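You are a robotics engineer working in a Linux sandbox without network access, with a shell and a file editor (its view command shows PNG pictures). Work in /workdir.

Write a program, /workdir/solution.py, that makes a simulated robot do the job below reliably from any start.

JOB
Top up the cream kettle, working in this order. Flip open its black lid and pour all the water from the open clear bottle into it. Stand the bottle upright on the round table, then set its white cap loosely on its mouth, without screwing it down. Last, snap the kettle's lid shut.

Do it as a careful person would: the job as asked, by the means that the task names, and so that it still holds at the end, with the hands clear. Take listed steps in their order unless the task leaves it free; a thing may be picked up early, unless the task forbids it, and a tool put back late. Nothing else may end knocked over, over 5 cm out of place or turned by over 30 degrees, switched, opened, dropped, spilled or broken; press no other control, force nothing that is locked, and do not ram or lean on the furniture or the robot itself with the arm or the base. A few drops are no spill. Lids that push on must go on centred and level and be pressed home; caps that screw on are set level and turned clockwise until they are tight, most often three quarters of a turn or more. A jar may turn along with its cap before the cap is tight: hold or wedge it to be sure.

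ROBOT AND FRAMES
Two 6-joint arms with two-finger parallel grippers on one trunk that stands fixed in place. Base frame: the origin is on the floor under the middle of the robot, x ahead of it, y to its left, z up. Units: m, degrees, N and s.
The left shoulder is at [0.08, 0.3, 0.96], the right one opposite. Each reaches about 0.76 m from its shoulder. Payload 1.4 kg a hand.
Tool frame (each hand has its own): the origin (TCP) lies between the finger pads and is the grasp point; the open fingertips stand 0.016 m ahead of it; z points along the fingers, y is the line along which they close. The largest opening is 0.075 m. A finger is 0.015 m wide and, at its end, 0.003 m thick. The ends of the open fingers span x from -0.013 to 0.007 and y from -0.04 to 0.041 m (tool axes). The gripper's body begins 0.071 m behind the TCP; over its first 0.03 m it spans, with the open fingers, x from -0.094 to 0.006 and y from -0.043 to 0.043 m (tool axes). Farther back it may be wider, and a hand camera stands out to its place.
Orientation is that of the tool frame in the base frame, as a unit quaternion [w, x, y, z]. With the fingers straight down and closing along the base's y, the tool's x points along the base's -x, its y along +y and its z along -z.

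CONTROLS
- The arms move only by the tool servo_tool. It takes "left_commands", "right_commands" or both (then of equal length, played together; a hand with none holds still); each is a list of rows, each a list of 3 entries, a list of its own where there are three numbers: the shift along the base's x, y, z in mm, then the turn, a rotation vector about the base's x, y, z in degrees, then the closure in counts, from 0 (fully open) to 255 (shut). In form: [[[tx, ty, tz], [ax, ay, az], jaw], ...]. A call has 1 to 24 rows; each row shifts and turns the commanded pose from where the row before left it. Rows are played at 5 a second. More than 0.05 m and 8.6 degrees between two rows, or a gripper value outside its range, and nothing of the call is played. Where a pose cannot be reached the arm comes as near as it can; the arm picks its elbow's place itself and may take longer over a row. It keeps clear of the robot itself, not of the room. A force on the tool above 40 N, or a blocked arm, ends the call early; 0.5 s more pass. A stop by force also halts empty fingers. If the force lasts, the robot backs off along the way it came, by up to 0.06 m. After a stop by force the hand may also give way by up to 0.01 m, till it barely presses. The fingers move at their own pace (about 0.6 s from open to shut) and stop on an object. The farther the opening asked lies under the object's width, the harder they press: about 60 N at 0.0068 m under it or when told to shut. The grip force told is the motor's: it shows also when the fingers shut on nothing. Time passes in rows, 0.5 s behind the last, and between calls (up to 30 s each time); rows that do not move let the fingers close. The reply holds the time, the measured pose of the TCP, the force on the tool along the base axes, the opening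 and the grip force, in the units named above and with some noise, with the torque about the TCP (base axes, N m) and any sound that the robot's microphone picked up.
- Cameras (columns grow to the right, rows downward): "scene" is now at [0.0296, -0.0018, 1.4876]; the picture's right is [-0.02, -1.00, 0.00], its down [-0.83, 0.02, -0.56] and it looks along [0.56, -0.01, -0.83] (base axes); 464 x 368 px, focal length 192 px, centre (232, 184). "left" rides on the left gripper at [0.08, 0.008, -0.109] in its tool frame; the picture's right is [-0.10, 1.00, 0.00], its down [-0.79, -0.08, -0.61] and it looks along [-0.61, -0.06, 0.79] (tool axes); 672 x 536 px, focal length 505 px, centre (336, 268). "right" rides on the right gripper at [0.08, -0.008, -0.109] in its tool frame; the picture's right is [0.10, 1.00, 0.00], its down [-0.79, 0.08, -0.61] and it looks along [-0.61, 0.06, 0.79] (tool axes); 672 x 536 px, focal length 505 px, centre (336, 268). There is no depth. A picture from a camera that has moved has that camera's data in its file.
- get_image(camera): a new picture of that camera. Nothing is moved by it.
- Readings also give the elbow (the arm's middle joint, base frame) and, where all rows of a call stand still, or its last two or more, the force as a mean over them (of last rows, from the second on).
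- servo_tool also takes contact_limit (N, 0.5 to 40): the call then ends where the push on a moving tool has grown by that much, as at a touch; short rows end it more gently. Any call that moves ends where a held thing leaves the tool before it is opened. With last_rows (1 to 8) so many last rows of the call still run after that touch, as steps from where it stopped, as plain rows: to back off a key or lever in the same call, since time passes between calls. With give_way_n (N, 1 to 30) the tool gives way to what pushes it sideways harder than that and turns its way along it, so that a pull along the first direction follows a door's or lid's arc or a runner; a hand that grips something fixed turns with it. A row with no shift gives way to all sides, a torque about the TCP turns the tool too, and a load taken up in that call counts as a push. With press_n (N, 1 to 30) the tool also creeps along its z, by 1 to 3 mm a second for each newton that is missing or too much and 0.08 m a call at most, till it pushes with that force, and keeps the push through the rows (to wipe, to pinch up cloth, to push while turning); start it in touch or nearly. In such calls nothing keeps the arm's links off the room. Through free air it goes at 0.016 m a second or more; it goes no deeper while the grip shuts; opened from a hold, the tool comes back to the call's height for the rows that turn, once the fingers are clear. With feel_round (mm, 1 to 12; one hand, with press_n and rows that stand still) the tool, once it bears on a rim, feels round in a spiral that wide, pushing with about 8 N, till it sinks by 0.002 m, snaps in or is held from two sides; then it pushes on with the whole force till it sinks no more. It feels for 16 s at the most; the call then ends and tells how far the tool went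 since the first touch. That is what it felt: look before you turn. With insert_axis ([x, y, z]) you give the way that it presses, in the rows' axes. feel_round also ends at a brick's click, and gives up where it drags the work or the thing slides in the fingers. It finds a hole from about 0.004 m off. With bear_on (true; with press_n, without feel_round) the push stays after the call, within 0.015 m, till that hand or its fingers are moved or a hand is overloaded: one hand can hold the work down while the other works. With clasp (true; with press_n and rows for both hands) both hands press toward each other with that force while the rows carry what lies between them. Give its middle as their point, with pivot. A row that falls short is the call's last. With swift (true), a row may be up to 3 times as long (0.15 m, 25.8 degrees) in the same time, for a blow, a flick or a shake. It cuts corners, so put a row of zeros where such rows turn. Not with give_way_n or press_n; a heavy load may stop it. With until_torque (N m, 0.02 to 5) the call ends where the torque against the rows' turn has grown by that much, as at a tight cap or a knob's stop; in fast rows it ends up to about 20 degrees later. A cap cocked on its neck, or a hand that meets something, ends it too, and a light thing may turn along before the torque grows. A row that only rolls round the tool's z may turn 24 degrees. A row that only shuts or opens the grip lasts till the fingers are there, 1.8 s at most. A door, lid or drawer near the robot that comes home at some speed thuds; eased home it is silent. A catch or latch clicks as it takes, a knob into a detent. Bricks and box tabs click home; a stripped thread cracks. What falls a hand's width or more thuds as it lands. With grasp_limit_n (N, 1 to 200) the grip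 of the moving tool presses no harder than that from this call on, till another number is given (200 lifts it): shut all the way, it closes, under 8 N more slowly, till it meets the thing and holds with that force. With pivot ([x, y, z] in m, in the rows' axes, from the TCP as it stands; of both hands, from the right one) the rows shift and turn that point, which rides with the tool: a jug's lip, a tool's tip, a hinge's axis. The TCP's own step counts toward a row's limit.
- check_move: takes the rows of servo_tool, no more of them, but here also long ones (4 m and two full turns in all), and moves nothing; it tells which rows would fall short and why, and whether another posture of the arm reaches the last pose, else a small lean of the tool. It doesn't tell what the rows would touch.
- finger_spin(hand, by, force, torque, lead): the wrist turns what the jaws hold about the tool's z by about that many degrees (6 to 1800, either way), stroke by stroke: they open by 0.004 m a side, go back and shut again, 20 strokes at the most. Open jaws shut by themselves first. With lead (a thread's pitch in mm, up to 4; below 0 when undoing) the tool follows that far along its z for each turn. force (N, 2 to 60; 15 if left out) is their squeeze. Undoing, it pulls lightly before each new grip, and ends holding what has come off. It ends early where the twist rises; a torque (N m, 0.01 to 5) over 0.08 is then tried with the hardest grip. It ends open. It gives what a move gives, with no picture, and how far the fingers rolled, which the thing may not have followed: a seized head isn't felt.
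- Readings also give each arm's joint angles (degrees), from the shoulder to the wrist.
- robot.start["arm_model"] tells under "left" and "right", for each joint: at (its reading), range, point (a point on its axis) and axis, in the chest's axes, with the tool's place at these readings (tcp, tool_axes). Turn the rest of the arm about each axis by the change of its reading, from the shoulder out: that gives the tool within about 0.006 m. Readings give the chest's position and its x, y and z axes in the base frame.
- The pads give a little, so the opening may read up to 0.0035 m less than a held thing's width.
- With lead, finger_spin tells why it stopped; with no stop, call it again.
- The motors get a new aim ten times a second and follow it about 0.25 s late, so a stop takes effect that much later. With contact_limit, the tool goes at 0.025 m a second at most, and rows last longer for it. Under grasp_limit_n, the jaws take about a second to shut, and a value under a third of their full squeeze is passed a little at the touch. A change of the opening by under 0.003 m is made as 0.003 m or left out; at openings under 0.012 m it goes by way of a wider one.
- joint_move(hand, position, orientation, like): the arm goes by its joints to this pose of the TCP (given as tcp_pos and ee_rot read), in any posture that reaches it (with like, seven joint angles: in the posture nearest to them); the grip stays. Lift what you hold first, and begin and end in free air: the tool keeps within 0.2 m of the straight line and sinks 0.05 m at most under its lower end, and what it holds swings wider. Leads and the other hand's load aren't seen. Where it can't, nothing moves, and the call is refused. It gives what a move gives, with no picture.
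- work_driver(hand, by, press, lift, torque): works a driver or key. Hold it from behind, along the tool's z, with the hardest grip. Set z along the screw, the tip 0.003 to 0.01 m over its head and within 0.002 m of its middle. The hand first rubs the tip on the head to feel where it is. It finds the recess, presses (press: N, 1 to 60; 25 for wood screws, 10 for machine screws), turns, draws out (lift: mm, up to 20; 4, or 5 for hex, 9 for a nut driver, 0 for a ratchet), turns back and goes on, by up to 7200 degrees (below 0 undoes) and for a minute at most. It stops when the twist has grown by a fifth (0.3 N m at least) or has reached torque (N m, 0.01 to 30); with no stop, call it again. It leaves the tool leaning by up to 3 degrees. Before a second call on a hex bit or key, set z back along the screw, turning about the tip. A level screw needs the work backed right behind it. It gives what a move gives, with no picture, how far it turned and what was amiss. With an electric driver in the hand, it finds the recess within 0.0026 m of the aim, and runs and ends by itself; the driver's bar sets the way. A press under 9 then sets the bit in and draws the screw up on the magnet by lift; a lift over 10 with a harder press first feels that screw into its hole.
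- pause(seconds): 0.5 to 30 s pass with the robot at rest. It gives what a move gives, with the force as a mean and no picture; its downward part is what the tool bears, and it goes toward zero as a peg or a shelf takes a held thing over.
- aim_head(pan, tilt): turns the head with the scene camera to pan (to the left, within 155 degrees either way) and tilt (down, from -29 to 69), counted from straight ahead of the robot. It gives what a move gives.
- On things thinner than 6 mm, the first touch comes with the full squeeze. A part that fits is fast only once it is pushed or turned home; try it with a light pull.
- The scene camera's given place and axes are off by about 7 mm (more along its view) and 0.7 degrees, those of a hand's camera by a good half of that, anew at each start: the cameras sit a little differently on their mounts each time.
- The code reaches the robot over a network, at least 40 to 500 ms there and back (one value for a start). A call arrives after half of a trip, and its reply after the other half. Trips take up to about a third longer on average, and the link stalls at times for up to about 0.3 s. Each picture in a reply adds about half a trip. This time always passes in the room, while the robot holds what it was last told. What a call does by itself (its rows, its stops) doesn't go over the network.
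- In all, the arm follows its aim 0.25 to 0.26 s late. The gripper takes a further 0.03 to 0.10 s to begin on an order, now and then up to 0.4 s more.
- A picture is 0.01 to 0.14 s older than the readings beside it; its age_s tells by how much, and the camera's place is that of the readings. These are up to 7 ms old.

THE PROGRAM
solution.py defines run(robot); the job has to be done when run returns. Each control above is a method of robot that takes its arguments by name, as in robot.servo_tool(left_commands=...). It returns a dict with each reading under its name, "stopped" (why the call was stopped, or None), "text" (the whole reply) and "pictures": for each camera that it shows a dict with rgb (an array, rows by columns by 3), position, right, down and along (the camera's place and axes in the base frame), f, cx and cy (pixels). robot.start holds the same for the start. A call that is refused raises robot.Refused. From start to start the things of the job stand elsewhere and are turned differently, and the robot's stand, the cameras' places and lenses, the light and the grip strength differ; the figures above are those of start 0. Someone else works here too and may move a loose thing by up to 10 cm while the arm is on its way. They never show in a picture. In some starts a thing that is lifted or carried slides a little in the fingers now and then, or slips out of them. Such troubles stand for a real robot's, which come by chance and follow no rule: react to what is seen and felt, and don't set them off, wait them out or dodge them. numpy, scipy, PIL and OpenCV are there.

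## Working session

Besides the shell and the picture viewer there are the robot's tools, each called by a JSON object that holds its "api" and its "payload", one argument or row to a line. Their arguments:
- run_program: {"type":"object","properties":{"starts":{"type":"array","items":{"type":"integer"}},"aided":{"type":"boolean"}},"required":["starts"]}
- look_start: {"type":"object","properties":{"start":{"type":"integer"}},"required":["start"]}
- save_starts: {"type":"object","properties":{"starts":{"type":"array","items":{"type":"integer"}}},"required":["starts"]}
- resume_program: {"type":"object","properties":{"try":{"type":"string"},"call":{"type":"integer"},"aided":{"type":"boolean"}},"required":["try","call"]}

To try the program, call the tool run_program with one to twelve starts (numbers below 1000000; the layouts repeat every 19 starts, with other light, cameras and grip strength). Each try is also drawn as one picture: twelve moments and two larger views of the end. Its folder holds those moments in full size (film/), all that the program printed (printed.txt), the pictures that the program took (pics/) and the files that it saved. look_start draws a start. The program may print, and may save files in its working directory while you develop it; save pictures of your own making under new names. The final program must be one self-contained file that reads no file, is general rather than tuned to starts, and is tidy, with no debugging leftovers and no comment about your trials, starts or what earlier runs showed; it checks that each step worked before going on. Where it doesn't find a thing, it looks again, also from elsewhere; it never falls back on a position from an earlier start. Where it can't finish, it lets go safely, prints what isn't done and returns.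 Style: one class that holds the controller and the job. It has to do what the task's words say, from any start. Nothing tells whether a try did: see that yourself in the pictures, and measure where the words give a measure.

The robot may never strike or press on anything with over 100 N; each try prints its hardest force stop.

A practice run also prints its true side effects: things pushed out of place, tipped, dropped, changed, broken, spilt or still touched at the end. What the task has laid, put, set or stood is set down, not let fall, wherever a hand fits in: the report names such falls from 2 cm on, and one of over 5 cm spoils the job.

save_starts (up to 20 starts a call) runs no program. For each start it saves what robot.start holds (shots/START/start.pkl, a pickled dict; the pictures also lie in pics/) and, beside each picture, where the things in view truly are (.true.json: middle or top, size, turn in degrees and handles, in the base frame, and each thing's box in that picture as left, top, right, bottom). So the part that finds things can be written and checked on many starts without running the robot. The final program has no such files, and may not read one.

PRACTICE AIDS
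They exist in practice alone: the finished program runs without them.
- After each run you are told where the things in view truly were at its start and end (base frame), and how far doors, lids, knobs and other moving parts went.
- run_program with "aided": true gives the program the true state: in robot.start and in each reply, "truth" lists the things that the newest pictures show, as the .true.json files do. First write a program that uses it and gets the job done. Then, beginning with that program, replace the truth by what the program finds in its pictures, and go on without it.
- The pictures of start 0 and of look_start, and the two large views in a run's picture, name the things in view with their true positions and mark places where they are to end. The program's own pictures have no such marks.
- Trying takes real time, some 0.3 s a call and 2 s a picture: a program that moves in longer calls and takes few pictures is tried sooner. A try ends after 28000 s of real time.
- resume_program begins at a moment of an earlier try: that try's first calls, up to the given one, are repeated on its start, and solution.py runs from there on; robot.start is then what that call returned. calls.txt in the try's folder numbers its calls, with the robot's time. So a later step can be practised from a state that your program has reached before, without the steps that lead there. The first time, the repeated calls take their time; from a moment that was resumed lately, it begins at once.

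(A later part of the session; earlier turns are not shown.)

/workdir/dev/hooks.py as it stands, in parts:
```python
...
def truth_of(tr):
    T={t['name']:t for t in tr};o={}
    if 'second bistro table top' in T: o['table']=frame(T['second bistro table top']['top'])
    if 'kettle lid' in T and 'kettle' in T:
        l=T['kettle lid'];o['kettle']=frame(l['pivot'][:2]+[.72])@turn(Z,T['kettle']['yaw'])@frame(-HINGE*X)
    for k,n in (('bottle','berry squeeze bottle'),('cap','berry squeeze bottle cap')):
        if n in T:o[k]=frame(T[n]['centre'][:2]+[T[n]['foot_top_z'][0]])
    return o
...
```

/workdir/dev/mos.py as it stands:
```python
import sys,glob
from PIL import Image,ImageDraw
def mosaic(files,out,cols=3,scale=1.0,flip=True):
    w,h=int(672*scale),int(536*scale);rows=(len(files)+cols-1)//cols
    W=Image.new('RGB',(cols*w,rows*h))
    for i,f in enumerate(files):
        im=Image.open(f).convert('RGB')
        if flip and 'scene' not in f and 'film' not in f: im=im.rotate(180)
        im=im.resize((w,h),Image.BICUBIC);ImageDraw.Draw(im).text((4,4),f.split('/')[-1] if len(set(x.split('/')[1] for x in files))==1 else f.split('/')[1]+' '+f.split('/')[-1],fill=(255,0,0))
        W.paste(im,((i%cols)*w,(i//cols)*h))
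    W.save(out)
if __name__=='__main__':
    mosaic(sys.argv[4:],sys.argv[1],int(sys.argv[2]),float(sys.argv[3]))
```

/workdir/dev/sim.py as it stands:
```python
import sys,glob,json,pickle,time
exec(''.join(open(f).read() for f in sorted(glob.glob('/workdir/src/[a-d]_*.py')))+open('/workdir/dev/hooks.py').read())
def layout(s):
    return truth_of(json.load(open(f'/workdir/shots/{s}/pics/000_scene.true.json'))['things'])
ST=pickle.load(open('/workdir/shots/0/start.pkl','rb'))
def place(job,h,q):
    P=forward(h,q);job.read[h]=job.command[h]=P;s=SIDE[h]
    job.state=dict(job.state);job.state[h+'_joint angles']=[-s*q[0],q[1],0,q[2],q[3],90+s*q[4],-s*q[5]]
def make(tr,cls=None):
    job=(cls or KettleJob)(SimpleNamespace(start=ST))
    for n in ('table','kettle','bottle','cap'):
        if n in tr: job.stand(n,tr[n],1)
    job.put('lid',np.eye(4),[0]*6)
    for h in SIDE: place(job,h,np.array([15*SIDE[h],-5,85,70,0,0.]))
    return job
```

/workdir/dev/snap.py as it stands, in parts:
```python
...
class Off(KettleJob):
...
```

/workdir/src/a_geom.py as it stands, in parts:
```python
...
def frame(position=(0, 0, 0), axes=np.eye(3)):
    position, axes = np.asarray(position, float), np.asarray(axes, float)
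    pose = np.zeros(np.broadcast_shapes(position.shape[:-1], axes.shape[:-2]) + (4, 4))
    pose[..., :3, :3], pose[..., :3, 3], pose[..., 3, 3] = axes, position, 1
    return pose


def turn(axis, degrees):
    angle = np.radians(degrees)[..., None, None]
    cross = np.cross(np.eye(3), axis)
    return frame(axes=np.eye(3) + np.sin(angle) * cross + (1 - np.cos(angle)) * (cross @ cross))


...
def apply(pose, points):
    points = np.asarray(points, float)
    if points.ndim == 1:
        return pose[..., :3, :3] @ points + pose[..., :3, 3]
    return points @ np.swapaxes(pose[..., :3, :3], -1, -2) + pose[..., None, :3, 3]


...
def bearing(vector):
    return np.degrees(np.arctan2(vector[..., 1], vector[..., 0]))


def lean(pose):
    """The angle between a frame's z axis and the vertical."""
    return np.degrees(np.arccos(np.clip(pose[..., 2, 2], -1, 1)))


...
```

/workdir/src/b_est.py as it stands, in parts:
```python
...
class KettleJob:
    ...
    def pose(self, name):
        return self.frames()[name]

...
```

```bash
cd /workdir; grep -E "hold change|weigh [0-9-]" runs/016_start5/trace.txt | head -24; awk '/^>> set_down/,/^== stand_bottle/' runs/016_start5/trace.txt | cut -c1-130 | head -40;  awk '/^== pick_cap/,/^<< withdraw/' runs/016_start5/trace.txt | cut -c1-220 | head -70
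```

```text
<< weigh 3.4136693121735515 0.0s
<< weigh 2.8389992917494844 0.0s
   hold change [-5.657 -0.457 -6.114  0.363 -0.576 -0.   ] grasp [0.    0.001 0.103] tilt 0.45725914166361986 2
<< weigh 2.263172562818748 0.0s
<< weigh 2.263435967385257 0.0s
<< weigh 2.4024733800368607 0.0s
<< weigh 2.4312325336487812 0.0s
<< weigh 2.409659261549324 0.0s
<< weigh 2.473861380364636 0.0s
<< weigh 2.5675273951868567 0.0s
<< weigh 1.7560531615676516 0.0s
<< weigh 0.6887531558330782 0.0s
<< weigh 0.18958767012956512 0.0s
<< weigh 0.27904997047411495 0.0s
<< weigh 0.8701503645992954 0.0s
<< weigh 1.6320346069987424 0.0s
   hold change [-0.19  -0.951 -5.514 -0.377 -1.558 -0.   ] grasp [0.003 0.001 0.108] tilt 4.524729876551959 5
<< weigh 0.17820820075171628 0.0s
   hold change [  0.322  -0.062 -12.377  -0.379  -0.447   0.   ] grasp [0.004 0.001 0.12 ] tilt 2.1215929860862244 2
<< weigh -1.0 0.0s
>> set_down bottle
#86 t160.8 servo_tool right n19 p[ 0.55  -0.08   0.905] F[-4.5 -1.1  1.5] T[ 0.01  0.08 -0.03] w0.0571 g27.1   
>> weigh right
<< weigh 0.17820820075171628 0.0s
#87 t164.4 servo_tool left n14 p[0.488 0.035 0.977] F[-0.3  0.2  0.5] T[0.07 0.06 0.07] w0.0748 g0.0   
#88 pic left
   look left ('bottle', 0.13) table:0.59 cap:0.57 bottle:0.52 | jump left 1.8/0.4 bottle 14.5/0.6 | err kettle[-4. -0.  0.] bottle
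#89 t168.4 servo_tool left n14 p[0.369 0.377 1.096] F[ 1.4 -0.5  0.7] T[-0.01 -0.06  0.  ] w0.0748 g0.1   
   hold change [  0.322  -0.062 -12.377  -0.379  -0.447   0.   ] grasp [0.004 0.001 0.12 ] tilt 2.1215929860862244 2
#90 t170.0 servo_tool right n5 p[ 0.553 -0.083  0.884] F[-1.5  0.3  1.3] T[-0.01  0.1   0.  ] w0.0571 g27.2   
   z 30.0 lean 1.5
#91 t171.4 servo_tool right n4 p[ 0.552 -0.085  0.876] F[0.3 1.  0.9] T[-0.01 -0.01 -0.02] w0.0571 g27.1   
   z 21.8 lean 1.0
#92 t172.6 servo_tool right n3 p[ 0.551 -0.085  0.872] F[ 0.1 -0.4  2.1] T[-0.04  0.13 -0.01] w0.0571 g27.1   
   z 17.8 lean 0.9
#93 t173.8 servo_tool right n3 p[ 0.551 -0.085  0.872] F[-1.3 -0.9  2.1] T[0.   0.05 0.06] w0.0571 g27.1   
   z 17.7 lean 0.9
#94 t175.0 servo_tool right n3 p[ 0.551 -0.084  0.872] F[-1.2 -0.6  2.1] T[0.02 0.03 0.04] w0.0571 g27.2   
   z 17.6 lean 1.1
#95 t176.2 servo_tool right n3 p[ 0.551 -0.084  0.871] F[-2.9 -0.9  2.9] T[-0.04  0.11  0.05] w0.0571 g26.9   
   z 17.4 lean 1.0
#96 t177.4 servo_tool right n3 p[ 0.552 -0.085  0.871] F[-1.4 -1.5  3.9] T[-0.1   0.29  0.06] w0.0571 g27.3   
   z 17.1 lean 1.1
#97 t178.6 servo_tool right n3 p[ 0.552 -0.085  0.871] F[-3.4 -1.3  5.4] T[-0.09  0.23  0.04] w0.0571 g27.2   
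   z 16.9 lean 1.1
#98 t179.8 servo_tool right n3 p[ 0.552 -0.084  0.871] F[-1.4 -1.4  5.8] T[-0.07  0.28  0.04] w0.0571 g27.2   
   z 16.9 lean 1.1
#99 t181.0 servo_tool right n3 p[ 0.552 -0.084  0.871] F[-2.9 -1.6  3.9] T[0.02 0.13 0.05] w0.0571 g27.4   
   z 16.7 lean 0.8
#100 t182.2 servo_tool right n3 p[ 0.552 -0.084  0.87 ] F[-0.3  0.2  5.9] T[-0.12  0.33  0.08] w0.0571 g26.8   
   z 16.4 lean 0.8
#101 t183.5 servo_tool right n3 p[ 0.552 -0.085  0.87 ] F[-0.6 -1.   6.7] T[-0.14  0.3   0.03] w0.0571 g27.3   
   z 16.3 lean 1.0
#102 t184.7 servo_tool right n3 p[ 0.553 -0.084  0.87 ] F[-0.9  0.   7.4] T[-0.12  0.36  0.1 ] w0.0571 g27.4   
   z 16.1 lean 1.3
#103 t185.9 servo_tool right n3 p[ 0.554 -0.084  0.87 ] F[-1.3  0.3  6.7] T[-0.11  0.33  0.08] w0.0568 g26.9   
   z 16.0 lean 2.0
#104 t187.1 servo_tool right n3 p[ 0.555 -0.083  0.869] F[-1.  -0.2  6.2] T[-0.05  0.28  0.09] w0.0568 g26.3   
   z 15.5 lean 2.7
#105 t188.3 servo_tool right n3 p[ 0.556 -0.082  0.869] F[-3.5 -1.   7.6] T[-0.05  0.28  0.07] w0.0568 g26.0   
== pick_cap125 after call 125
#126 t225.6 servo_tool right n20 p[ 0.546 -0.085  0.971] F[-8.3 -3.3 -3.1] T[0.03 0.04 0.03] w0.0544 g9.1   
#127 pic right
   look right ('bottle',) table:0.62 kettle:0.66 cap:0.47 bottle:0.48 | jump right 1.3/0.2 cap 2.5/1.9 | err kettle[-3.  1.  0.] bottle[-5.  1.  0.] cap[-5.  1.  1.] lid 82.0 81.8
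#128 t227.6 servo_tool right n4 p[ 0.556 -0.084  0.962] F[-0.1  0.2  1.4] T[0.02 0.08 0.09] w0.0544 g9.2   
   cap at [ 2.271  1.826 52.701] 0.4
#129 t229.0 servo_tool right n4 p[ 0.552 -0.087  0.936] F[5.  2.1 0.3] T[-0.03  0.02  0.03] w0.0544 g9.3   
   cap at [-1.409 -1.232 26.659] 1.6
#130 t230.2 servo_tool right n3 p[ 0.554 -0.087  0.936] F[7.1 3.4 1.1] T[-0.03  0.05  0.04] w0.0544 g8.9   
   cap at [ 0.346 -1.032 27.278] 0.6
#131 pic right
   look right ('bottle',) table:0.64 kettle:0.65 cap:0.53 bottle:0.69 | jump right 1.4/0.2 cap 1.4/0.1 | err kettle[-3.  1.  0.] bottle[-5.  1.  0.] cap[-5.  0.  1.] lid 82.0 81.8
#132 t232.2 servo_tool right n3 p[ 0.554 -0.087  0.936] F[10.3  4.9  1.7] T[-0.05  0.12 -0.08] w0.0544 g8.8   
   cap at [ 0.27  -1.247 26.352] 0.4
#133 t233.4 servo_tool right n3 p[ 0.554 -0.086  0.933] F[3.9 2.7 0.2] T[-0.03  0.03  0.  ] w0.0544 g9.1   
   cap at [ 0.005 -0.244 23.759] 0.3
#134 pic right
   look right ('bottle',) table:0.61 kettle:0.62 cap:0.54 bottle:0.70 | jump right 2.1/0.1 cap 2.1/0.1 | err kettle[-3.  1.  0.] bottle[-5.  1.  0.] cap[-5.  1.  0.] lid 82.0 81.8
#135 t235.2 servo_tool right n3 p[ 0.552 -0.085  0.927] F[ 0.   0.  -0.5] T[-0.04 -0.04  0.  ] w0.0544 g8.9   
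   cap at [-1.15  -0.601 17.584] 0.2
#136 t236.4 servo_tool right n3 p[ 0.552 -0.085  0.927] F[2.7 1.8 0.1] T[-0.03  0.03  0.  ] w0.0544 g9.6   
   cap at [-0.849 -0.3   17.574] 0.2
#137 t237.6 servo_tool right n3 p[ 0.552 -0.085  0.927] F[-1.1 -0.8 -1.2] T[-0.03  0.05  0.04] w0.0544 g8.7   
   cap at [-0.851 -0.199 17.575] 0.2
#138 t238.9 servo_tool right n3 p[ 0.552 -0.083  0.928] F[-10.9  -5.1  -3. ] T[ 0.03 -0.06  0.07] w0.0544 g9.0   
   cap at [-0.695  1.153 17.999] 0.4
#139 t240.1 servo_tool right n3 p[ 0.554 -0.085  0.928] F[-3.1 -0.3 -0.2] T[ 0.02 -0.01 -0.04] w0.0544 g9.5   
   cap at [ 0.565 -0.01  18.581] 0.5
#140 t241.3 servo_tool right n3 p[ 0.554 -0.084  0.928] F[-3.3 -2.3 -1.5] T[-0.02  0.04  0.  ] w0.0544 g9.1   
   cap at [ 0.539  0.232 18.588] 0.5
#141 t242.5 servo_tool right n3 p[ 0.554 -0.083  0.928] F[-4.4 -2.  -0.8] T[0.01 0.   0.  ] w0.0544 g8.7   
   cap at [ 1.216  1.062 18.11 ] 0.2
#142 t243.7 servo_tool right n3 p[ 0.555 -0.083  0.927] F[ 1.2 -0.2  1.8] T[-0.01  0.06  0.  ] w0.0544 g9.5   
   cap at [ 1.557  1.172 17.806] 0.3
#143 t244.9 servo_tool right n3 p[ 0.552 -0.085  0.921] F[2.2 1.7 1.3] T[0.   0.05 0.  ] w0.0544 g9.2   
   cap at [-1.168 -0.022 11.71 ] 0.5
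#144 t246.1 servo_tool right n3 p[ 0.554 -0.085  0.922] F[2.3 0.9 1.6] T[-0.01  0.01 -0.02] w0.0544 g9.2   
   cap at [ 0.736 -0.261 12.296] 0.1
#145 t247.3 servo_tool right n3 p[ 0.553 -0.085  0.92 ] F[2.8 2.2 1.6] T[-0.02  0.04  0.01] w0.0544 g9.0   
   cap at [-0.286 -0.161 10.721] 0.1
#146 t248.5 servo_tool right n3 p[ 0.553 -0.085  0.917] F[4.2 1.6 2. ] T[-0.05  0.07  0.03] w0.0544 g8.8   
   cap at [-0.613 -0.64   7.431] 0.2
#147 t249.7 servo_tool right n3 p[ 0.553 -0.085  0.914] F[1.5 0.8 1.8] T[-0.02  0.04  0.01] w0.0544 g9.3   
   cap at [-0.247 -0.617  4.83 ] 0.1
#148 t250.9 servo_tool right n3 p[ 0.554 -0.085  0.912] F[-0.2  0.6  1.7] T[-0.04  0.1  -0.01] w0.0544 g9.2   
   cap at [ 0.424 -0.186  2.818] 0.2
#149 t252.2 servo_tool right n3 p[ 0.555 -0.084  0.91 ] F[3.5 1.4 2.8] T[-0.05  0.16  0.01] w0.0544 g8.6   
   cap at [1.774 0.397 0.517] 0.6
#150 t253.4 servo_tool right n3 p[ 0.557 -0.083  0.91 ] F[2.6 0.9 2.9] T[-0.05  0.18  0.02] w0.0544 g9.3   
   cap at [4.129 1.383 0.047] 1.3
#151 t254.6 servo_tool right n3 p[ 0.559 -0.083  0.91 ] F[3.3 2.  4.7] T[-0.03  0.17  0.02] w0.0544 g9.4   
   cap at [6.015 1.857 0.236] 1.8
#152 t256.0 servo_tool right n4 p[ 0.559 -0.082  0.911] F[-2.2 -1.9  0. ] T[-0.02  0.02  0.02] w0.0544 g9.0   
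#153 pic right
   look right () table:0.60 kettle:0.65 | jump right 1.8/0.2 cap 1.8/0.2 | err kettle[-3.  1.  0.] bottle[-12.  -1.   0.] cap[-5.  1.  1.] lid 82.0 81.8
   seat [7.215 1.775 0.862] 2.1005755946370894 False
!! cap_bottle Failure('the cap does not go on')
>> withdraw
#154 t258.0 servo_tool left n4 p[0.367 0.377 1.095] F[ 0.7 -0.2  0. ] T[ 0.01  0.   -0.02] w0.0748 g0.0   
#155 t259.0 servo_tool left n2 p[0.367 0.377 1.095] F[0.8 0.4 0.4] T[0.01 0.   0.  ] w0.0748 g0.0   
#156 t260.4 servo_tool right n4 p[ 0.559 -0.082  0.911] F[ 0.  -0.2 -0.2] T[-0.03  0.05 -0.03] w0.0544 g8.3   
   seat [6.626 2.078 1.655] 2.1496880115847485 False
#157 t262.4 servo_tool right n7 p[ 0.557 -0.083  0.95 ] F[-1.9 -1.1 -2. ] T[ 0.05 -0.04 -0.02] w0.0544 g8.8   
<< withdraw  16.8s
```

```bash
cd /workdir/dev; cat > hold.py <<'EOF'
from snap import *
for f in sorted(glob.glob(f'/workdir/runs/{sys.argv[1]}/snap_*.pkl')):
    j=Off(f);h=j.holder['bottle']
    if not h: continue
    t=[t for t in j.truth if t['name']=='berry squeeze bottle'][0];k=truth_of(j.truth)
    off=j.pose('kettle')[:3,3]-k['kettle'][:3,3]
    c=np.array(t['centre'])+off;T=j.pose(h)
    print(f[-7:-4],j.cam,'true centre in tool',(apply(inv(T),c)*1000).round(),'est',(apply(j.mean['bottle'],.0875*Z)*1000).round(),'tilt',t['tilt'],'yaw',t['yaw'],'w',j.state[h+'_width'])
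EOF
for r in 015_start5 016_start5 016_start0 016_start14; do echo $r; python3 hold.py $r; done; cd ..; awk '/^>> pick_bottle/,/^== pour/' runs/016_start5/trace.txt | grep '^#' | cut -c1-120
```

```text
015_start5
053 left true centre in tool [13. -1.  1.] est [7. 0. 1.] tilt 0 yaw 36.0 w 0.0615
055 scene true centre in tool [13. -1.  1.] est [11. -0.  1.] tilt 0 yaw 36.0 w 0.0615
085 left true centre in tool [12. -2. -4.] est [11. -0.  1.] tilt 1 yaw 45.0 w 0.0595
089 left true centre in tool [11.  1. -9.] est [11. -0. -2.] tilt 1 yaw 36.0 w 0.0564
016_start5
048 left true centre in tool [56. -5. 13.] est [7. 0. 9.] tilt 2 yaw 42.0 w 0.0598
050 left true centre in tool [56. -6. 13.] est [ 7. -0.  9.] tilt 2 yaw 42.0 w 0.0598
052 scene true centre in tool [54. -3. 15.] est [15. -1.  4.] tilt 2 yaw 42.0 w 0.0598
082 left true centre in tool [55. -5. 13.] est [15. -1.  4.] tilt 4 yaw 48.0 w 0.0571
084 left true centre in tool [55. -5. 12.] est [15. -1.  4.] tilt 4 yaw 48.0 w 0.0571
088 left true centre in tool [51. -0. 11.] est [21. -1.  3.] tilt 2 yaw 38.0 w 0.0571
016_start0
062 right true centre in tool [ 7. -2.  8.] est [4. 0. 7.] tilt 3 yaw -56.0 w 0.0605
064 right true centre in tool [6. 1. 6.] est [ 6. -0.  7.] tilt 3 yaw -56.0 w 0.0605
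068 right true centre in tool [5. 4. 7.] est [ 6. -1.  7.] tilt 1 yaw -22.0 w 0.0605
070 scene true centre in tool [5. 2. 6.] est [ 6. -0.  9.] tilt 1 yaw -22.0 w 0.0605
075 right true centre in tool [ 3. -2. 12.] est [ 6. -0.  9.] tilt 1 yaw -22.0 w 0.0605
077 right true centre in tool [ 4. -0.  9.] est [ 5. -0.  9.] tilt 1 yaw -22.0 w 0.0605
083 right true centre in tool [5. 0. 8.] est [ 5. -0.  9.] tilt 1 yaw -22.0 w 0.0605
085 right true centre in tool [ 5. -0.  8.] est [ 5. -0.  9.] tilt 1 yaw -22.0 w 0.0605
089 right true centre in tool [5. 2. 9.] est [ 5. -0.  9.] tilt 0 yaw -17.0 w 0.0605
091 scene true centre in tool [5. 2. 9.] est [ 5. -1.  9.] tilt 0 yaw -17.0 w 0.0605
121 right true centre in tool [3. 2. 9.] est [ 5. -0.  9.] tilt 1 yaw -16.0 w 0.0596
125 right true centre in tool [ 5. -2.  7.] est [ 3.  0. 10.] tilt 1 yaw -71.0 w 0.0596
016_start14
046 left true centre in tool [ 7. -2. 10.] est [8. 0. 7.] tilt 1 yaw 120.0 w 0.0582
048 scene true centre in tool [ 8. -2. 11.] est [ 7. -0.  7.] tilt 1 yaw 120.0 w 0.0582
067 left true centre in tool [10. -0. 11.] est [ 7. -0.  8.] tilt 4 yaw 112.0 w 0.0582
069 left true centre in tool [10. -0. 11.] est [ 7. -0.  8.] tilt 4 yaw 112.0 w 0.0582
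073 left true centre in tool [ 7. -0. 12.] est [ 7. -0.  8.] tilt 3 yaw 108.0 w 0.0582
075 scene true centre in tool [ 7. -2. 11.] est [7. 1. 9.] tilt 3 yaw 108.0 w 0.0582
093 left true centre in tool [ 9. -0. 13.] est [7. 1. 9.] tilt 1 yaw 111.0 w 0.0573
095 left true centre in tool [ 7. -1. 13.] est [8. 1. 9.] tilt 1 yaw 111.0 w 0.0573
099 left true centre in tool [ 9.  0. 12.] est [8. 1. 9.] tilt 1 yaw 110.0 w 0.0573
101 scene true centre in tool [ 9. -1. 12.] est [ 9.  1. 10.] tilt 1 yaw 110.0 w 0.0573
119 left true centre in tool [ 9. -0. 13.] est [ 9.  1. 10.] tilt 3 yaw 110.0 w 0.0573
121 left true centre in tool [10. -0. 14.] est [ 9.  1. 10.] tilt 3 yaw 110.0 w 0.0573
125 left true centre in tool [ 8. -0. 13.] est [ 9.  1. 10.] tilt 2 yaw 113.0 w 0.0573
127 scene true centre in tool [ 9. -1. 13.] est [ 8.  1. 11.] tilt 2 yaw 113.0 w 0.0573
142 left true centre in tool [13. -0. 17.] est [ 9.  1. 11.] tilt 3 yaw 114.0 w 0.0573
144 left true centre in tool [12.  0. 16.] est [ 9.  1. 11.] tilt 3 yaw 114.0 w 0.0573
148 left true centre in tool [14.  1. 17.] est [ 9.  1. 11.] tilt 2 yaw 111.0 w 0.0573
150 scene true centre in tool [14. -1. 16.] est [12.  2. 14.] tilt 2 yaw 111.0 w 0.0573
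168 left true centre in tool [22.  0. 21.] est [12.  2. 13.] tilt 3 yaw 111.0 w 0.0573
170 left true centre in tool [21. -0. 21.] est [13.  2. 13.] tilt 3 yaw 111.0 w 0.0573
174 left true centre in tool [20. -1. 20.] est [13.  2. 13.] tilt 2 yaw 134.0 w 0.0573
176 scene true centre in tool [19. -1. 19.] est [17.  2. 16.] tilt 2 yaw 135.0 w 0.0573
192 left true centre in tool [25. -2. 26.] est [17.  2. 17.] tilt 5 yaw 86.0 w 0.0573
#35 t64.9 servo_tool right n9 p[ 0.424 -0.22   0.95 ] F[-2.3 -1.4  0.8] T[-0.02  0.   -0.07] w0.0751 g0.1   
#36 pic right
#37 t68.4 servo_tool right n11 p[ 0.443 -0.123  0.852] F[ 0.  -0.5  4.1] T[-0.08  0.07  0.05] w0.0751 g0.1   
#38 pic right
#39 t70.6 servo_tool right n6 p[ 0.479 -0.129  0.846] F[-3.2 -0.9  2.8] T[ 0.06 -0.08 -0.04] w0.0751 g0.1   
#40 t71.8 servo_tool right n3 p[ 0.48  -0.13   0.841] F[-2.  -0.7  1.9] T[ 0.03  0.03 -0.05] w0.0751 g0.1   
#41 pic right
#42 t74.3 servo_tool right n7 p[ 0.527 -0.136  0.83 ] F[-2.1 -0.9  1.8] T[ 0.05 -0.06 -0.05] w0.0751 g0.0   
#43 t75.9 servo_tool right n2 p[ 0.527 -0.135  0.829] F[-2.  -0.9  2.3] T[0.02 0.   0.  ] w0.0619 g29.1   
#44 t78.8 servo_tool right n9 p[ 0.529 -0.135  0.872] F[1.8 1.6 0.5] T[ 0.08 -0.17 -0.05] w0.0612 g29.2   
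#45 t84.5 servo_tool right n21 p[0.413 0.156 0.941] F[-4.1 -8.4 -2.1] T[-0.04  0.   -0.01] w0.0598 g30.1   
#46 t85.7 servo_tool right n3 p[0.413 0.158 0.934] F[-1.  -2.8 -1.2] T[-0.07  0.06  0.05] w0.0598 g29.8   
#47 t89.2 servo_tool left n14 p[0.385 0.271 1.037] F[-3.5  0.3 -2.2] T[ 0.04 -0.03  0.05] w0.0748 g0.0   
#48 pic left
#49 t91.8 servo_tool left n7 p[0.277 0.313 0.993] F[2.1 1.2 3. ] T[0.03 0.1  0.03] w0.0748 g0.1   
#50 pic left
#51 t95.2 servo_tool left n11 p[0.364 0.381 1.096] F[-1.2  1.1 -1.1] T[ 0.   -0.03 -0.05] w0.0748 g0.0   
#52 pic scene
#53 t99.7 servo_tool right n16 p[0.448 0.165 0.963] F[-5.4 -5.3 -4.8] T[ 0.   -0.29 -0.01] w0.0588 g27.9   
#54 t100.9 servo_tool right n3 p[0.448 0.165 0.963] F[-4.5 -5.7 -3.7] T[ 0.03 -0.21 -0.01] w0.0588 g27.7   
#55 t102.7 servo_tool right n6 p[0.451 0.161 0.961] F[ -8.9 -10.6  -5.6] T[ 0.04 -0.29 -0.03] w0.0588 g28.3   
#56 t104.1 servo_tool right n3 p[0.451 0.161 0.961] F[-4.7 -5.3 -4.9] T[-0.01 -0.27 -0.02] w0.0588 g28.1   
#57 t105.7 servo_tool right n5 p[0.457 0.161 0.965] F[-2.4 -2.6 -3.7] T[-0.01 -0.35 -0.01] w0.0588 g27.7   
#58 t106.9 servo_tool right n3 p[0.458 0.161 0.965] F[-5.7 -4.5 -4.4] T[-0.03 -0.31  0.01] w0.0588 g27.9   
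#59 t108.7 servo_tool right n6 p[0.46  0.161 0.97 ] F[-6.7 -4.6 -4.8] T[-0.05 -0.31  0.  ] w0.0588 g28.0   
#60 t109.9 servo_tool right n3 p[0.46  0.161 0.971] F[-4.9 -4.6 -4.8] T[-0.04 -0.28 -0.01] w0.0588 g28.0   
#61 t111.7 servo_tool right n6 p[0.463 0.162 0.976] F[-10.1  -8.7  -6.2] T[-0.02 -0.37 -0.04] w0.0588 g28.1   
#62 t112.9 servo_tool right n3 p[0.463 0.162 0.976] F[-5.4 -2.9 -2.9] T[-0.08 -0.34 -0.07] w0.0588 g27.8   
#63 t114.7 servo_tool right n6 p[0.464 0.163 0.98 ] F[-6.1 -4.  -4.3] T[-0.14 -0.31 -0.06] w0.0588 g28.2   
#64 t115.9 servo_tool right n3 p[0.464 0.163 0.98 ] F[-6.9 -4.6 -4.4] T[-0.11 -0.33 -0.03] w0.0588 g27.9   
#65 t117.7 servo_tool right n6 p[0.466 0.164 0.985] F[-6.5 -3.8 -4.4] T[-0.08 -0.32 -0.05] w0.0588 g27.6   
#66 t118.9 servo_tool right n3 p[0.466 0.164 0.985] F[-6.3 -3.9 -4. ] T[-0.12 -0.34 -0.07] w0.0588 g27.4   
#67 t120.5 servo_tool right n5 p[0.469 0.164 1.   ] F[-13.4  -9.   -4.3] T[-0.05 -0.32 -0.06] w0.0585 g27.4   
#68 t121.7 servo_tool right n3 p[0.469 0.164 1.001] F[-7.4 -4.8 -3.2] T[-0.1  -0.23 -0.07] w0.0585 g27.0   
#69 t123.4 servo_tool right n5 p[0.47  0.163 1.012] F[-10.5  -6.2  -1.8] T[-0.04 -0.14 -0.08] w0.0585 g26.8   
#70 t124.6 servo_tool right n3 p[0.47  0.163 1.011] F[-5.3 -3.  -0.9] T[-0.1  -0.11 -0.03] w0.0585 g26.6   
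#71 t126.7 servo_tool right n5 p[0.473 0.161 1.015] F[-4.1 -1.9 -0.8] T[-0.06 -0.09 -0.04] w0.0581 g26.8   
#72 t127.9 servo_tool right n3 p[0.473 0.161 1.015] F[-3.6 -2.7  0. ] T[-0.06 -0.08 -0.03] w0.0581 g27.5   
#73 t129.7 servo_tool right n5 p[0.479 0.157 1.016] F[-15.2  -7.1  -2.7] T[ 0.01 -0.16  0.  ] w0.0581 g27.7   
#74 t130.9 servo_tool right n3 p[0.479 0.157 1.017] F[-8.7 -3.9 -1.1] T[-0.03 -0.13  0.  ] w0.0581 g27.6   
#75 t132.5 servo_tool right n5 p[0.485 0.156 1.019] F[-0.5 -0.5  0.4] T[-0.03 -0.12 -0.01] w0.0581 g28.0   
#76 t133.7 servo_tool right n3 p[0.485 0.156 1.019] F[-0.3  0.2 -0.8] T[ 0.   -0.06 -0.05] w0.0581 g27.3   
#77 t135.3 servo_tool right n5 p[0.491 0.154 1.026] F[10.8  5.7  0.5] T[-0.08  0.   -0.06] w0.0581 g27.2   
#78 t136.5 servo_tool right n3 p[0.491 0.154 1.025] F[3.4 3.1 0.3] T[-0.08 -0.05 -0.06] w0.0581 g27.4   
#79 t140.7 servo_tool right n18 p[0.491 0.154 1.025] F[ 3.2  2.5 -0.2] T[-0.05 -0.08 -0.02] w0.0581 g27.5   
#80 t145.9 servo_tool right n23 p[0.423 0.169 0.957] F[1.9 1.5 0.8] T[-0.01  0.06  0.07] w0.0571 g27.3   
#81 t149.3 servo_tool left n14 p[0.384 0.292 1.038] F[0.4 0.5 1.6] T[0.04 0.02 0.  ] w0.0748 g0.1   
#82 pic left
#83 t152.0 servo_tool left n7 p[0.275 0.265 1.063] F[1.  2.1 2. ] T[ 0.   -0.02 -0.06] w0.0748 g0.0   
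#84 pic left
#85 t154.8 servo_tool left n9 p[0.362 0.376 1.095] F[-4.2 -0.6 -3.9] T[-0.03 -0.03  0.03] w0.0748 g0.1   
```

```bash
cd /workdir/dev; cat > hold.py <<'EOF'
from snap import *
for f in sorted(glob.glob(f'/workdir/runs/{sys.argv[1]}/snap_*.pkl')):
    j=Off(f);h=j.holder['bottle']
    if not h or j.cam=='scene': continue
    t=[t for t in j.truth if t['name']=='berry squeeze bottle'][0];k=truth_of(j.truth)
    off=j.pose('kettle')[:3,3]-k['kettle'][:3,3]
    c=np.array(t['centre'])+off;T=j.pose(h);F=inv(frame(T[:3,3])@turn(Z,bearing(T[:2,2])))
    print(f[-7:-4],j.cam,'fwd,left,up',(apply(F,c)*1000).round(),'est',(apply(F@j.pose('bottle'),.0875*Z)*1000).round(),'pitch %.1f'%(lean(T)-90),'tilt',t['tilt'],'est %.1f'%lean(j.pose('bottle')),'yaw',t['yaw'],'w',j.state[h+'_width'],j.state[h+'_grip_force'])
EOF
for r in 015_start5 016_start5 016_start0 016_start14; do echo $r; python3 hold.py $r; done; cd ..; python3 dev/mos.py /tmp/g.png 2 1 runs/016_start5/ov_048_left.jpg runs/016_start5/ov_088_left.jpg runs/016_start14/ov_046_left.jpg runs/016_start14/ov_192_left.jpg
```

```text
015_start5
053 left fwd,left,up [ -3.  -1. -13.] est [-0.  0. -7.] pitch 14.4 tilt 0 est 1.0 yaw 36.0 w 0.0615 29.5
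085 left fwd,left,up [ -6.  -2. -11.] est [ -1.   0. -11.] pitch 14.1 tilt 1 est 1.4 yaw 45.0 w 0.0595 27.4
089 left fwd,left,up [-12.   1.  -8.] est [ -5.  -0. -10.] pitch 14.8 tilt 1 est 0.5 yaw 36.0 w 0.0564 28.0
016_start5
048 left fwd,left,up [ -2.  -5. -58.] est [ 6. -0. -9.] pitch 15.2 tilt 2 est 0.2 yaw 42.0 w 0.0598 30.1
050 left fwd,left,up [ -2.  -6. -58.] est [ 6. -0. -9.] pitch 15.2 tilt 2 est 0.2 yaw 42.0 w 0.0598 29.8
082 left fwd,left,up [ -1.  -3. -57.] est [  0.  -1. -15.] pitch 13.4 tilt 4 est 3.0 yaw 48.0 w 0.0571 27.9
084 left fwd,left,up [ -1.  -3. -57.] est [  0.  -1. -15.] pitch 13.3 tilt 4 est 3.0 yaw 48.0 w 0.0571 27.3
088 left fwd,left,up [ -3.   0. -53.] est [ -3.  -1. -21.] pitch 15.4 tilt 2 est 1.7 yaw 38.0 w 0.0571 26.7
016_start0
062 right fwd,left,up [ 5. -2. -9.] est [ 6.  0. -6.] pitch 17.7 tilt 3 est 2.5 yaw -56.0 w 0.0605 29.0
064 right fwd,left,up [ 4.  1. -7.] est [ 5. -0. -8.] pitch 17.8 tilt 3 est 3.0 yaw -56.0 w 0.0605 29.4
068 right fwd,left,up [ 5.  4. -6.] est [ 5. -1. -7.] pitch 14.8 tilt 1 est 0.2 yaw -22.0 w 0.0605 29.6
075 right fwd,left,up [10. -2. -6.] est [ 7. -0. -8.] pitch 14.8 tilt 1 est 0.5 yaw -22.0 w 0.0605 29.0
077 right fwd,left,up [ 8. -0. -6.] est [ 7. -0. -7.] pitch 14.8 tilt 1 est 0.6 yaw -22.0 w 0.0605 28.8
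083 right fwd,left,up [ 6. -0. -7.] est [ 7. -0. -7.] pitch 14.9 tilt 1 est 0.5 yaw -22.0 w 0.0605 29.4
085 right fwd,left,up [ 7. -0. -7.] est [ 7. -0. -7.] pitch 14.9 tilt 1 est 0.6 yaw -22.0 w 0.0605 29.6
089 right fwd,left,up [ 8.  2. -7.] est [ 7. -0. -7.] pitch 15.8 tilt 0 est 0.3 yaw -17.0 w 0.0605 29.0
121 right fwd,left,up [ 8.  2. -5.] est [ 7. -1. -7.] pitch 15.8 tilt 1 est 0.9 yaw -16.0 w 0.0596 26.1
125 right fwd,left,up [ 5. -2. -7.] est [ 9.  0. -5.] pitch 14.9 tilt 1 est 1.2 yaw -71.0 w 0.0596 25.3
016_start14
046 left fwd,left,up [  8.  -2. -10.] est [ 5.  0. -9.] pitch 15.1 tilt 1 est 0.3 yaw 120.0 w 0.0582 29.6
067 left fwd,left,up [  8.  -1. -12.] est [ 6. -1. -9.] pitch 13.7 tilt 4 est 4.5 yaw 112.0 w 0.0582 28.2
069 left fwd,left,up [  8.  -1. -12.] est [ 6. -1. -9.] pitch 13.6 tilt 4 est 4.4 yaw 112.0 w 0.0582 28.0
073 left fwd,left,up [  9.  -0. -10.] est [ 5. -0. -9.] pitch 17.3 tilt 3 est 2.9 yaw 108.0 w 0.0582 28.7
093 left fwd,left,up [ 10.  -0. -12.] est [ 6.  0. -9.] pitch 16.2 tilt 1 est 1.6 yaw 111.0 w 0.0573 28.4
095 left fwd,left,up [ 11.  -1. -11.] est [  6.   1. -11.] pitch 16.2 tilt 1 est 1.6 yaw 111.0 w 0.0573 27.7
099 left fwd,left,up [ 10.  -0. -12.] est [  6.   1. -10.] pitch 15.5 tilt 1 est 1.6 yaw 110.0 w 0.0573 29.1
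119 left fwd,left,up [ 10.  -1. -13.] est [  7.   1. -12.] pitch 18.2 tilt 3 est 2.7 yaw 110.0 w 0.0573 28.8
121 left fwd,left,up [ 10.  -1. -13.] est [  7.   1. -12.] pitch 18.2 tilt 3 est 2.6 yaw 110.0 w 0.0573 28.5
125 left fwd,left,up [ 10.  -0. -12.] est [  7.   1. -12.] pitch 18.3 tilt 2 est 2.5 yaw 113.0 w 0.0573 29.1
142 left fwd,left,up [ 12.  -1. -18.] est [  8.   1. -11.] pitch 16.8 tilt 3 est 1.8 yaw 114.0 w 0.0573 28.8
144 left fwd,left,up [ 12.  -0. -17.] est [  7.   1. -12.] pitch 16.7 tilt 3 est 1.8 yaw 114.0 w 0.0573 28.7
148 left fwd,left,up [ 12.   0. -18.] est [  7.   1. -12.] pitch 17.0 tilt 2 est 1.5 yaw 111.0 w 0.0573 28.7
168 left fwd,left,up [ 11.  -1. -28.] est [  8.   1. -16.] pitch 20.8 tilt 3 est 2.5 yaw 111.0 w 0.0573 28.5
170 left fwd,left,up [ 12.  -1. -27.] est [  8.   1. -17.] pitch 20.9 tilt 3 est 2.5 yaw 111.0 w 0.0573 28.7
174 left fwd,left,up [ 12.  -2. -25.] est [  8.   1. -17.] pitch 19.9 tilt 2 est 1.4 yaw 134.0 w 0.0573 28.3
192 left fwd,left,up [ 15.  -5. -32.] est [  9.  -0. -22.] pitch 21.6 tilt 5 est 5.1 yaw 86.0 w 0.0573 29.2
```

View /tmp/g.png

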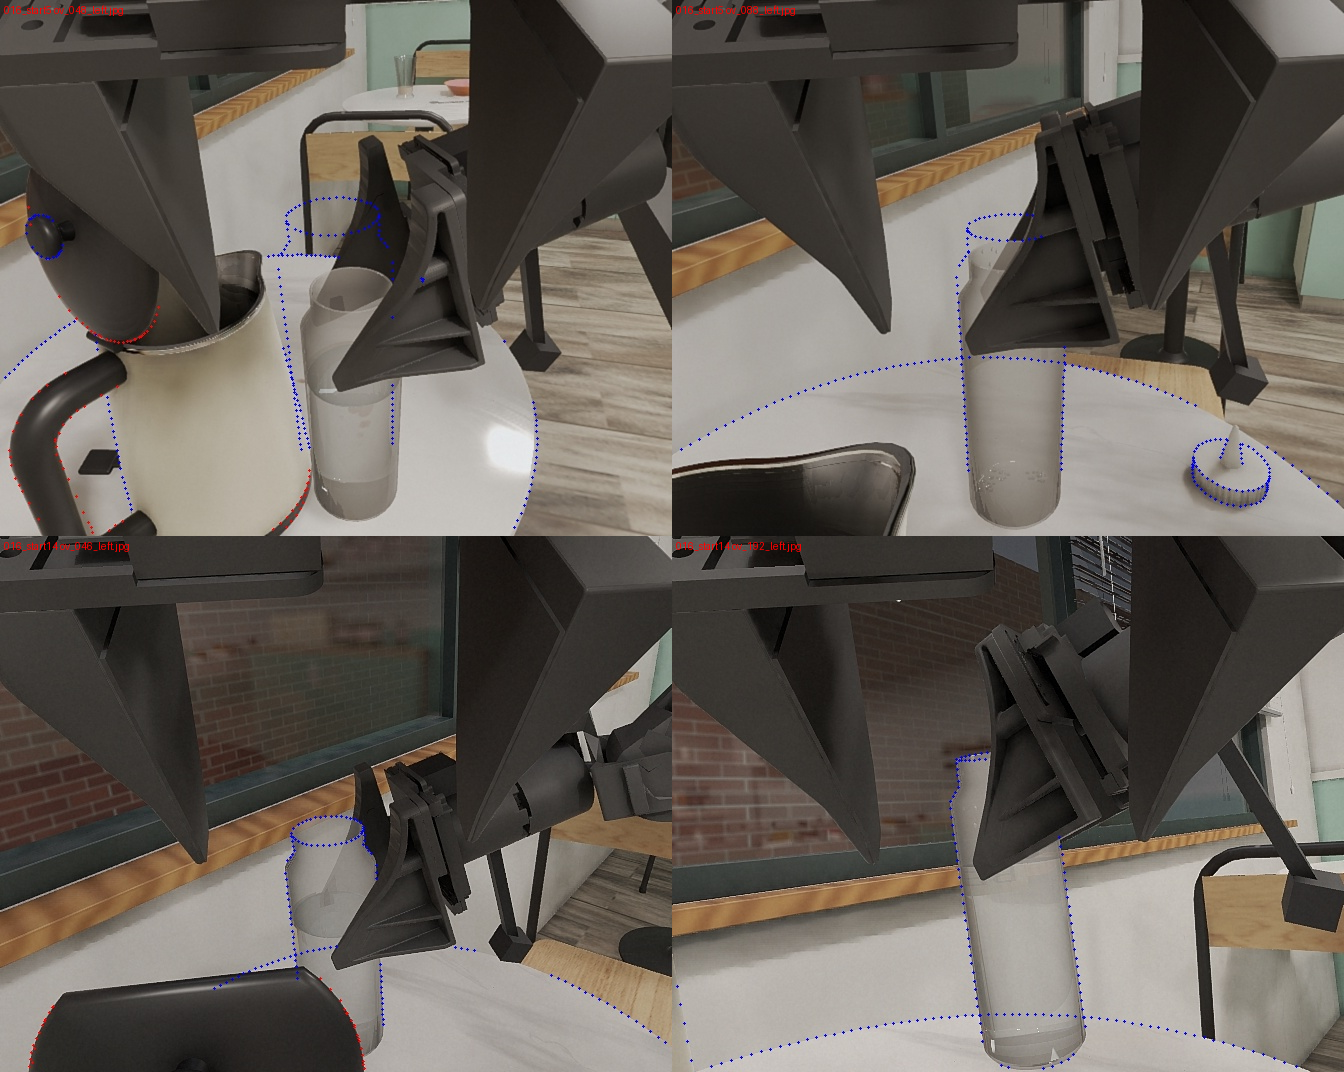

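```bash
cd /workdir; awk '/^>> pick_bottle/,/^<< withdraw/' runs/016_start14/trace.txt | grep -v "   off" | cut -c1-330 | head -90
```

```text
>> pick_bottle
#32 t66.6 servo_tool right n13 p[ 0.377 -0.377  1.105] F[-0.3  0.5 -1. ] T[-0.06 -0.07  0.03] w0.0749 g0.1   
   pour_plan left 0.112 1.33 0.2s
   pour_plan left 0.097 0.71 0.2s
   pour_plan right 0.112 2.29 0.5s
   pour_plan right 0.097 2.15 0.5s
#33 t71.3 servo_tool right n12 p[ 0.39  -0.16   0.984] F[ 0.7 -0.2  3. ] T[-0.04  0.02 -0.05] w0.0749 g0.1   
#34 pic right
   look right ('bottle', 0.13) table:0.69 kettle:0.59 cap:0.64 lid:0.87 bottle:0.75 | jump kettle 1.6/0.4 lid 1.9/0.4 | err kettle[-6. -5.  0.] bottle[-8. -4.  0.] cap[-8. -3.  0.] lid 82.0 82.0
#35 t75.0 servo_tool right n9 p[ 0.406 -0.139  0.859] F[2.3 0.4 0.5] T[-0.06  0.04  0.03] w0.0749 g0.2   
#36 pic right
   look right ('bottle',) kettle:0.63 lid:0.68 bottle:0.60 | jump right 1.5/0.4 table 1.1/0.0 bottle 1.3/0.0 cap 1.1/0.0 | err kettle[-7. -5.  0.] bottle[-9. -4.  0.] cap[-9. -4.  0.] lid 82.0 82.0
#37 t78.0 servo_tool right n6 p[ 0.418 -0.11   0.847] F[-2.1 -1.2  2.6] T[0.   0.02 0.03] w0.0749 g0.0   
#38 t79.5 servo_tool right n3 p[ 0.422 -0.107  0.85 ] F[-2.2 -1.3  2.5] T[ 0.01 -0.03  0.03] w0.0749 g0.0   
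#39 pic right
   look right ('bottle',) kettle:0.65 bottle:0.56 | jump right 2.6/0.3 | err kettle[-7. -6.  0.] bottle[-10.  -5.   0.] cap[-9. -4.  0.] lid 82.0 82.0
#40 t83.0 servo_tool right n8 p[ 0.442 -0.063  0.835] F[-2.8 -1.8  3.9] T[-0.11  0.03  0.04] w0.0749 g0.1   
#41 t84.9 servo_tool right n2 p[ 0.442 -0.062  0.836] F[-2.3 -1.8  1.6] T[-0.03  0.02 -0.03] w0.0582 g29.1   
#42 t87.5 servo_tool right n9 p[ 0.441 -0.064  0.873] F[ 0.6  0.  -5.7] T[-0.04  0.02  0.02] w0.0582 g29.5   
>> weigh right
<< weigh 4.390588218123849 0.0s
<< pick_bottle  51.3s
== pick_bottle42 after call 42
>> bring_to_kettle
   pour_plan right 0.097 2.12 0.5s
#43 t90.9 servo_tool right n10 p[ 0.579 -0.004  0.964] F[ 0.  -0.5 -3.2] T[ 0.03 -0.01  0.02] w0.0582 g29.2   
>> weigh right
<< weigh 2.6005079637217463 0.0s
#44 t92.8 servo_tool right n4 p[ 0.576 -0.004  0.946] F[ 2.8 -0.1 -3.3] T[ 0.05 -0.1   0.  ] w0.0582 g29.3   
#45 t95.7 servo_tool left n10 p[0.462 0.118 1.086] F[-8.   3.3 -7.2] T[ 0.03 -0.05  0.09] w0.0749 g0.0   
#46 pic left
   look left ('bottle', 0.13) table:0.57 lid:1.08 bottle:0.64 | jump left 5.3/0.2 table 1.6/0.0 kettle 1.9/0.2 bottle 1.8/0.7 cap 1.3/0.0 lid 1.8/0.2 | err kettle[-5. -7.  0.] bottle[-10.  -9.   1.] cap[-8. -4.  0.] lid 82.0 82.0
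#47 t99.5 servo_tool left n10 p[0.362 0.387 1.095] F[6.4 1.9 5.3] T[-0.08  0.1  -0.08] w0.0749 g0.1   
   hold change [-0.651  0.218  0.151  0.355  0.502  0.   ] grasp [-0.005  0.     0.096] tilt 0.9037563351376953 1
#48 pic scene
   look scene ('kettle',) table:0.83 bottle:0.50 cap:0.40 kettle:0.77 | jump bottle 1.4/0.0 | err kettle[-6. -6.  0.] bottle[-10.  -8.   2.] cap[-8. -4.  0.] lid 82.0 82.0
<< bring_to_kettle  34.0s
== bring_to_kettle48 after call 48
#49 t104.7 servo_tool right n16 p[0.571 0.017 0.95 ] F[-7.2 -4.9 -6.4] T[ 0.21 -0.04  0.02] w0.0582 g28.8   
#50 t106.2 servo_tool right n3 p[0.571 0.018 0.952] F[-1.4 -0.9 -5.2] T[ 0.14 -0.03  0.03] w0.0582 g28.9   
>> weigh right
<< weigh 3.794569627691946 0.0s
#51 t108.2 servo_tool right n6 p[0.581 0.026 0.976] F[-3.5 -2.5 -5.4] T[0.15 0.02 0.01] w0.0582 g28.9   
#52 t109.7 servo_tool right n3 p[0.581 0.026 0.976] F[-1.5 -2.4 -5.1] T[0.11 0.07 0.03] w0.0582 g28.7   
>> weigh right
<< weigh 3.4752141906045857 0.0s
#53 t111.8 servo_tool right n6 p[0.587 0.033 0.987] F[-6.2 -3.9 -3.7] T[0.14 0.07 0.02] w0.0582 g28.5   
#54 t113.2 servo_tool right n3 p[0.587 0.034 0.987] F[-4.8 -3.8 -4.5] T[0.08 0.08 0.04] w0.0582 g28.2   
>> weigh right
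<< weigh 2.951357314364573 0.0s
#55 t115.3 servo_tool right n6 p[0.592 0.039 0.993] F[ 1.7 -0.4 -1.1] T[0.03 0.16 0.02] w0.0582 g28.7   
#56 t116.8 servo_tool right n3 p[0.592 0.039 0.993] F[ 0.6  1.  -1.6] T[ 0.    0.16 -0.01] w0.0582 g28.3   
>> weigh right
<< weigh 2.533400686644385 0.0s
#57 t118.8 servo_tool right n6 p[0.596 0.043 0.996] F[ 2.3  1.2 -1.1] T[0.03 0.19 0.  ] w0.0582 g28.4   
#58 t120.3 servo_tool right n3 p[0.596 0.044 0.996] F[ 1.  -0.2 -0.8] T[ 0.03  0.17 -0.04] w0.0582 g29.0   
>> weigh right
<< weigh 2.509915721149856 0.0s
#59 t122.4 servo_tool right n6 p[0.6   0.049 1.001] F[ 1.5  1.1 -1.3] T[ 0.01  0.2  -0.06] w0.0582 g28.7   
#60 t124.4 servo_tool right n3 p[0.593 0.045 0.971] F[ 1.4  0.  -1.4] T[ 0.04  0.02 -0.03] w0.0582 g28.7 stopped in row 3 (right hand): the arm was blocked; the commanded pose is now the measured one  stops so far: 1 / stopped in row 3 (right hand): the arm was blocked; the commanded pose is now the measured one
#61 t129.0 servo_tool right n19 p[0.583 0.003 0.978] F[ 1.9  0.6 -0.8] T[-0.07  0.04 -0.05] w0.0582 g29.5   stops so far: 1
!! pour Failure('the right hand was stopped (stopped in row 3 (right hand): the arm was blocked; the commanded pose is now the measured one)')
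>> withdraw
#62 t130.7 servo_tool left n4 p[0.361 0.387 1.095] F[ 0.7 -0.3  0.2] T[ 0.04  0.02 -0.01] w0.0749 g0.0   stops so far: 1
#63 t131.9 servo_tool left n2 p[0.361 0.387 1.095] F[ 0.1 -0.1  0.1] T[-0.02  0.01 -0.01] w0.0749 g0.0   stops so far: 1
#64 t133.6 servo_tool right n4 p[0.583 0.002 0.977] F[-0.3  0.3 -2.2] T[-0.04  0.03 -0.07] w0.0582 g28.1   stops so far: 1
#65 t136.5 servo_tool right n10 p[0.591 0.008 1.033] F[-0.3  0.1 -5.8] T[ 0.03 -0.07  0.02] w0.0582 g28.1   stops so far: 1
<< withdraw  23.3s
```

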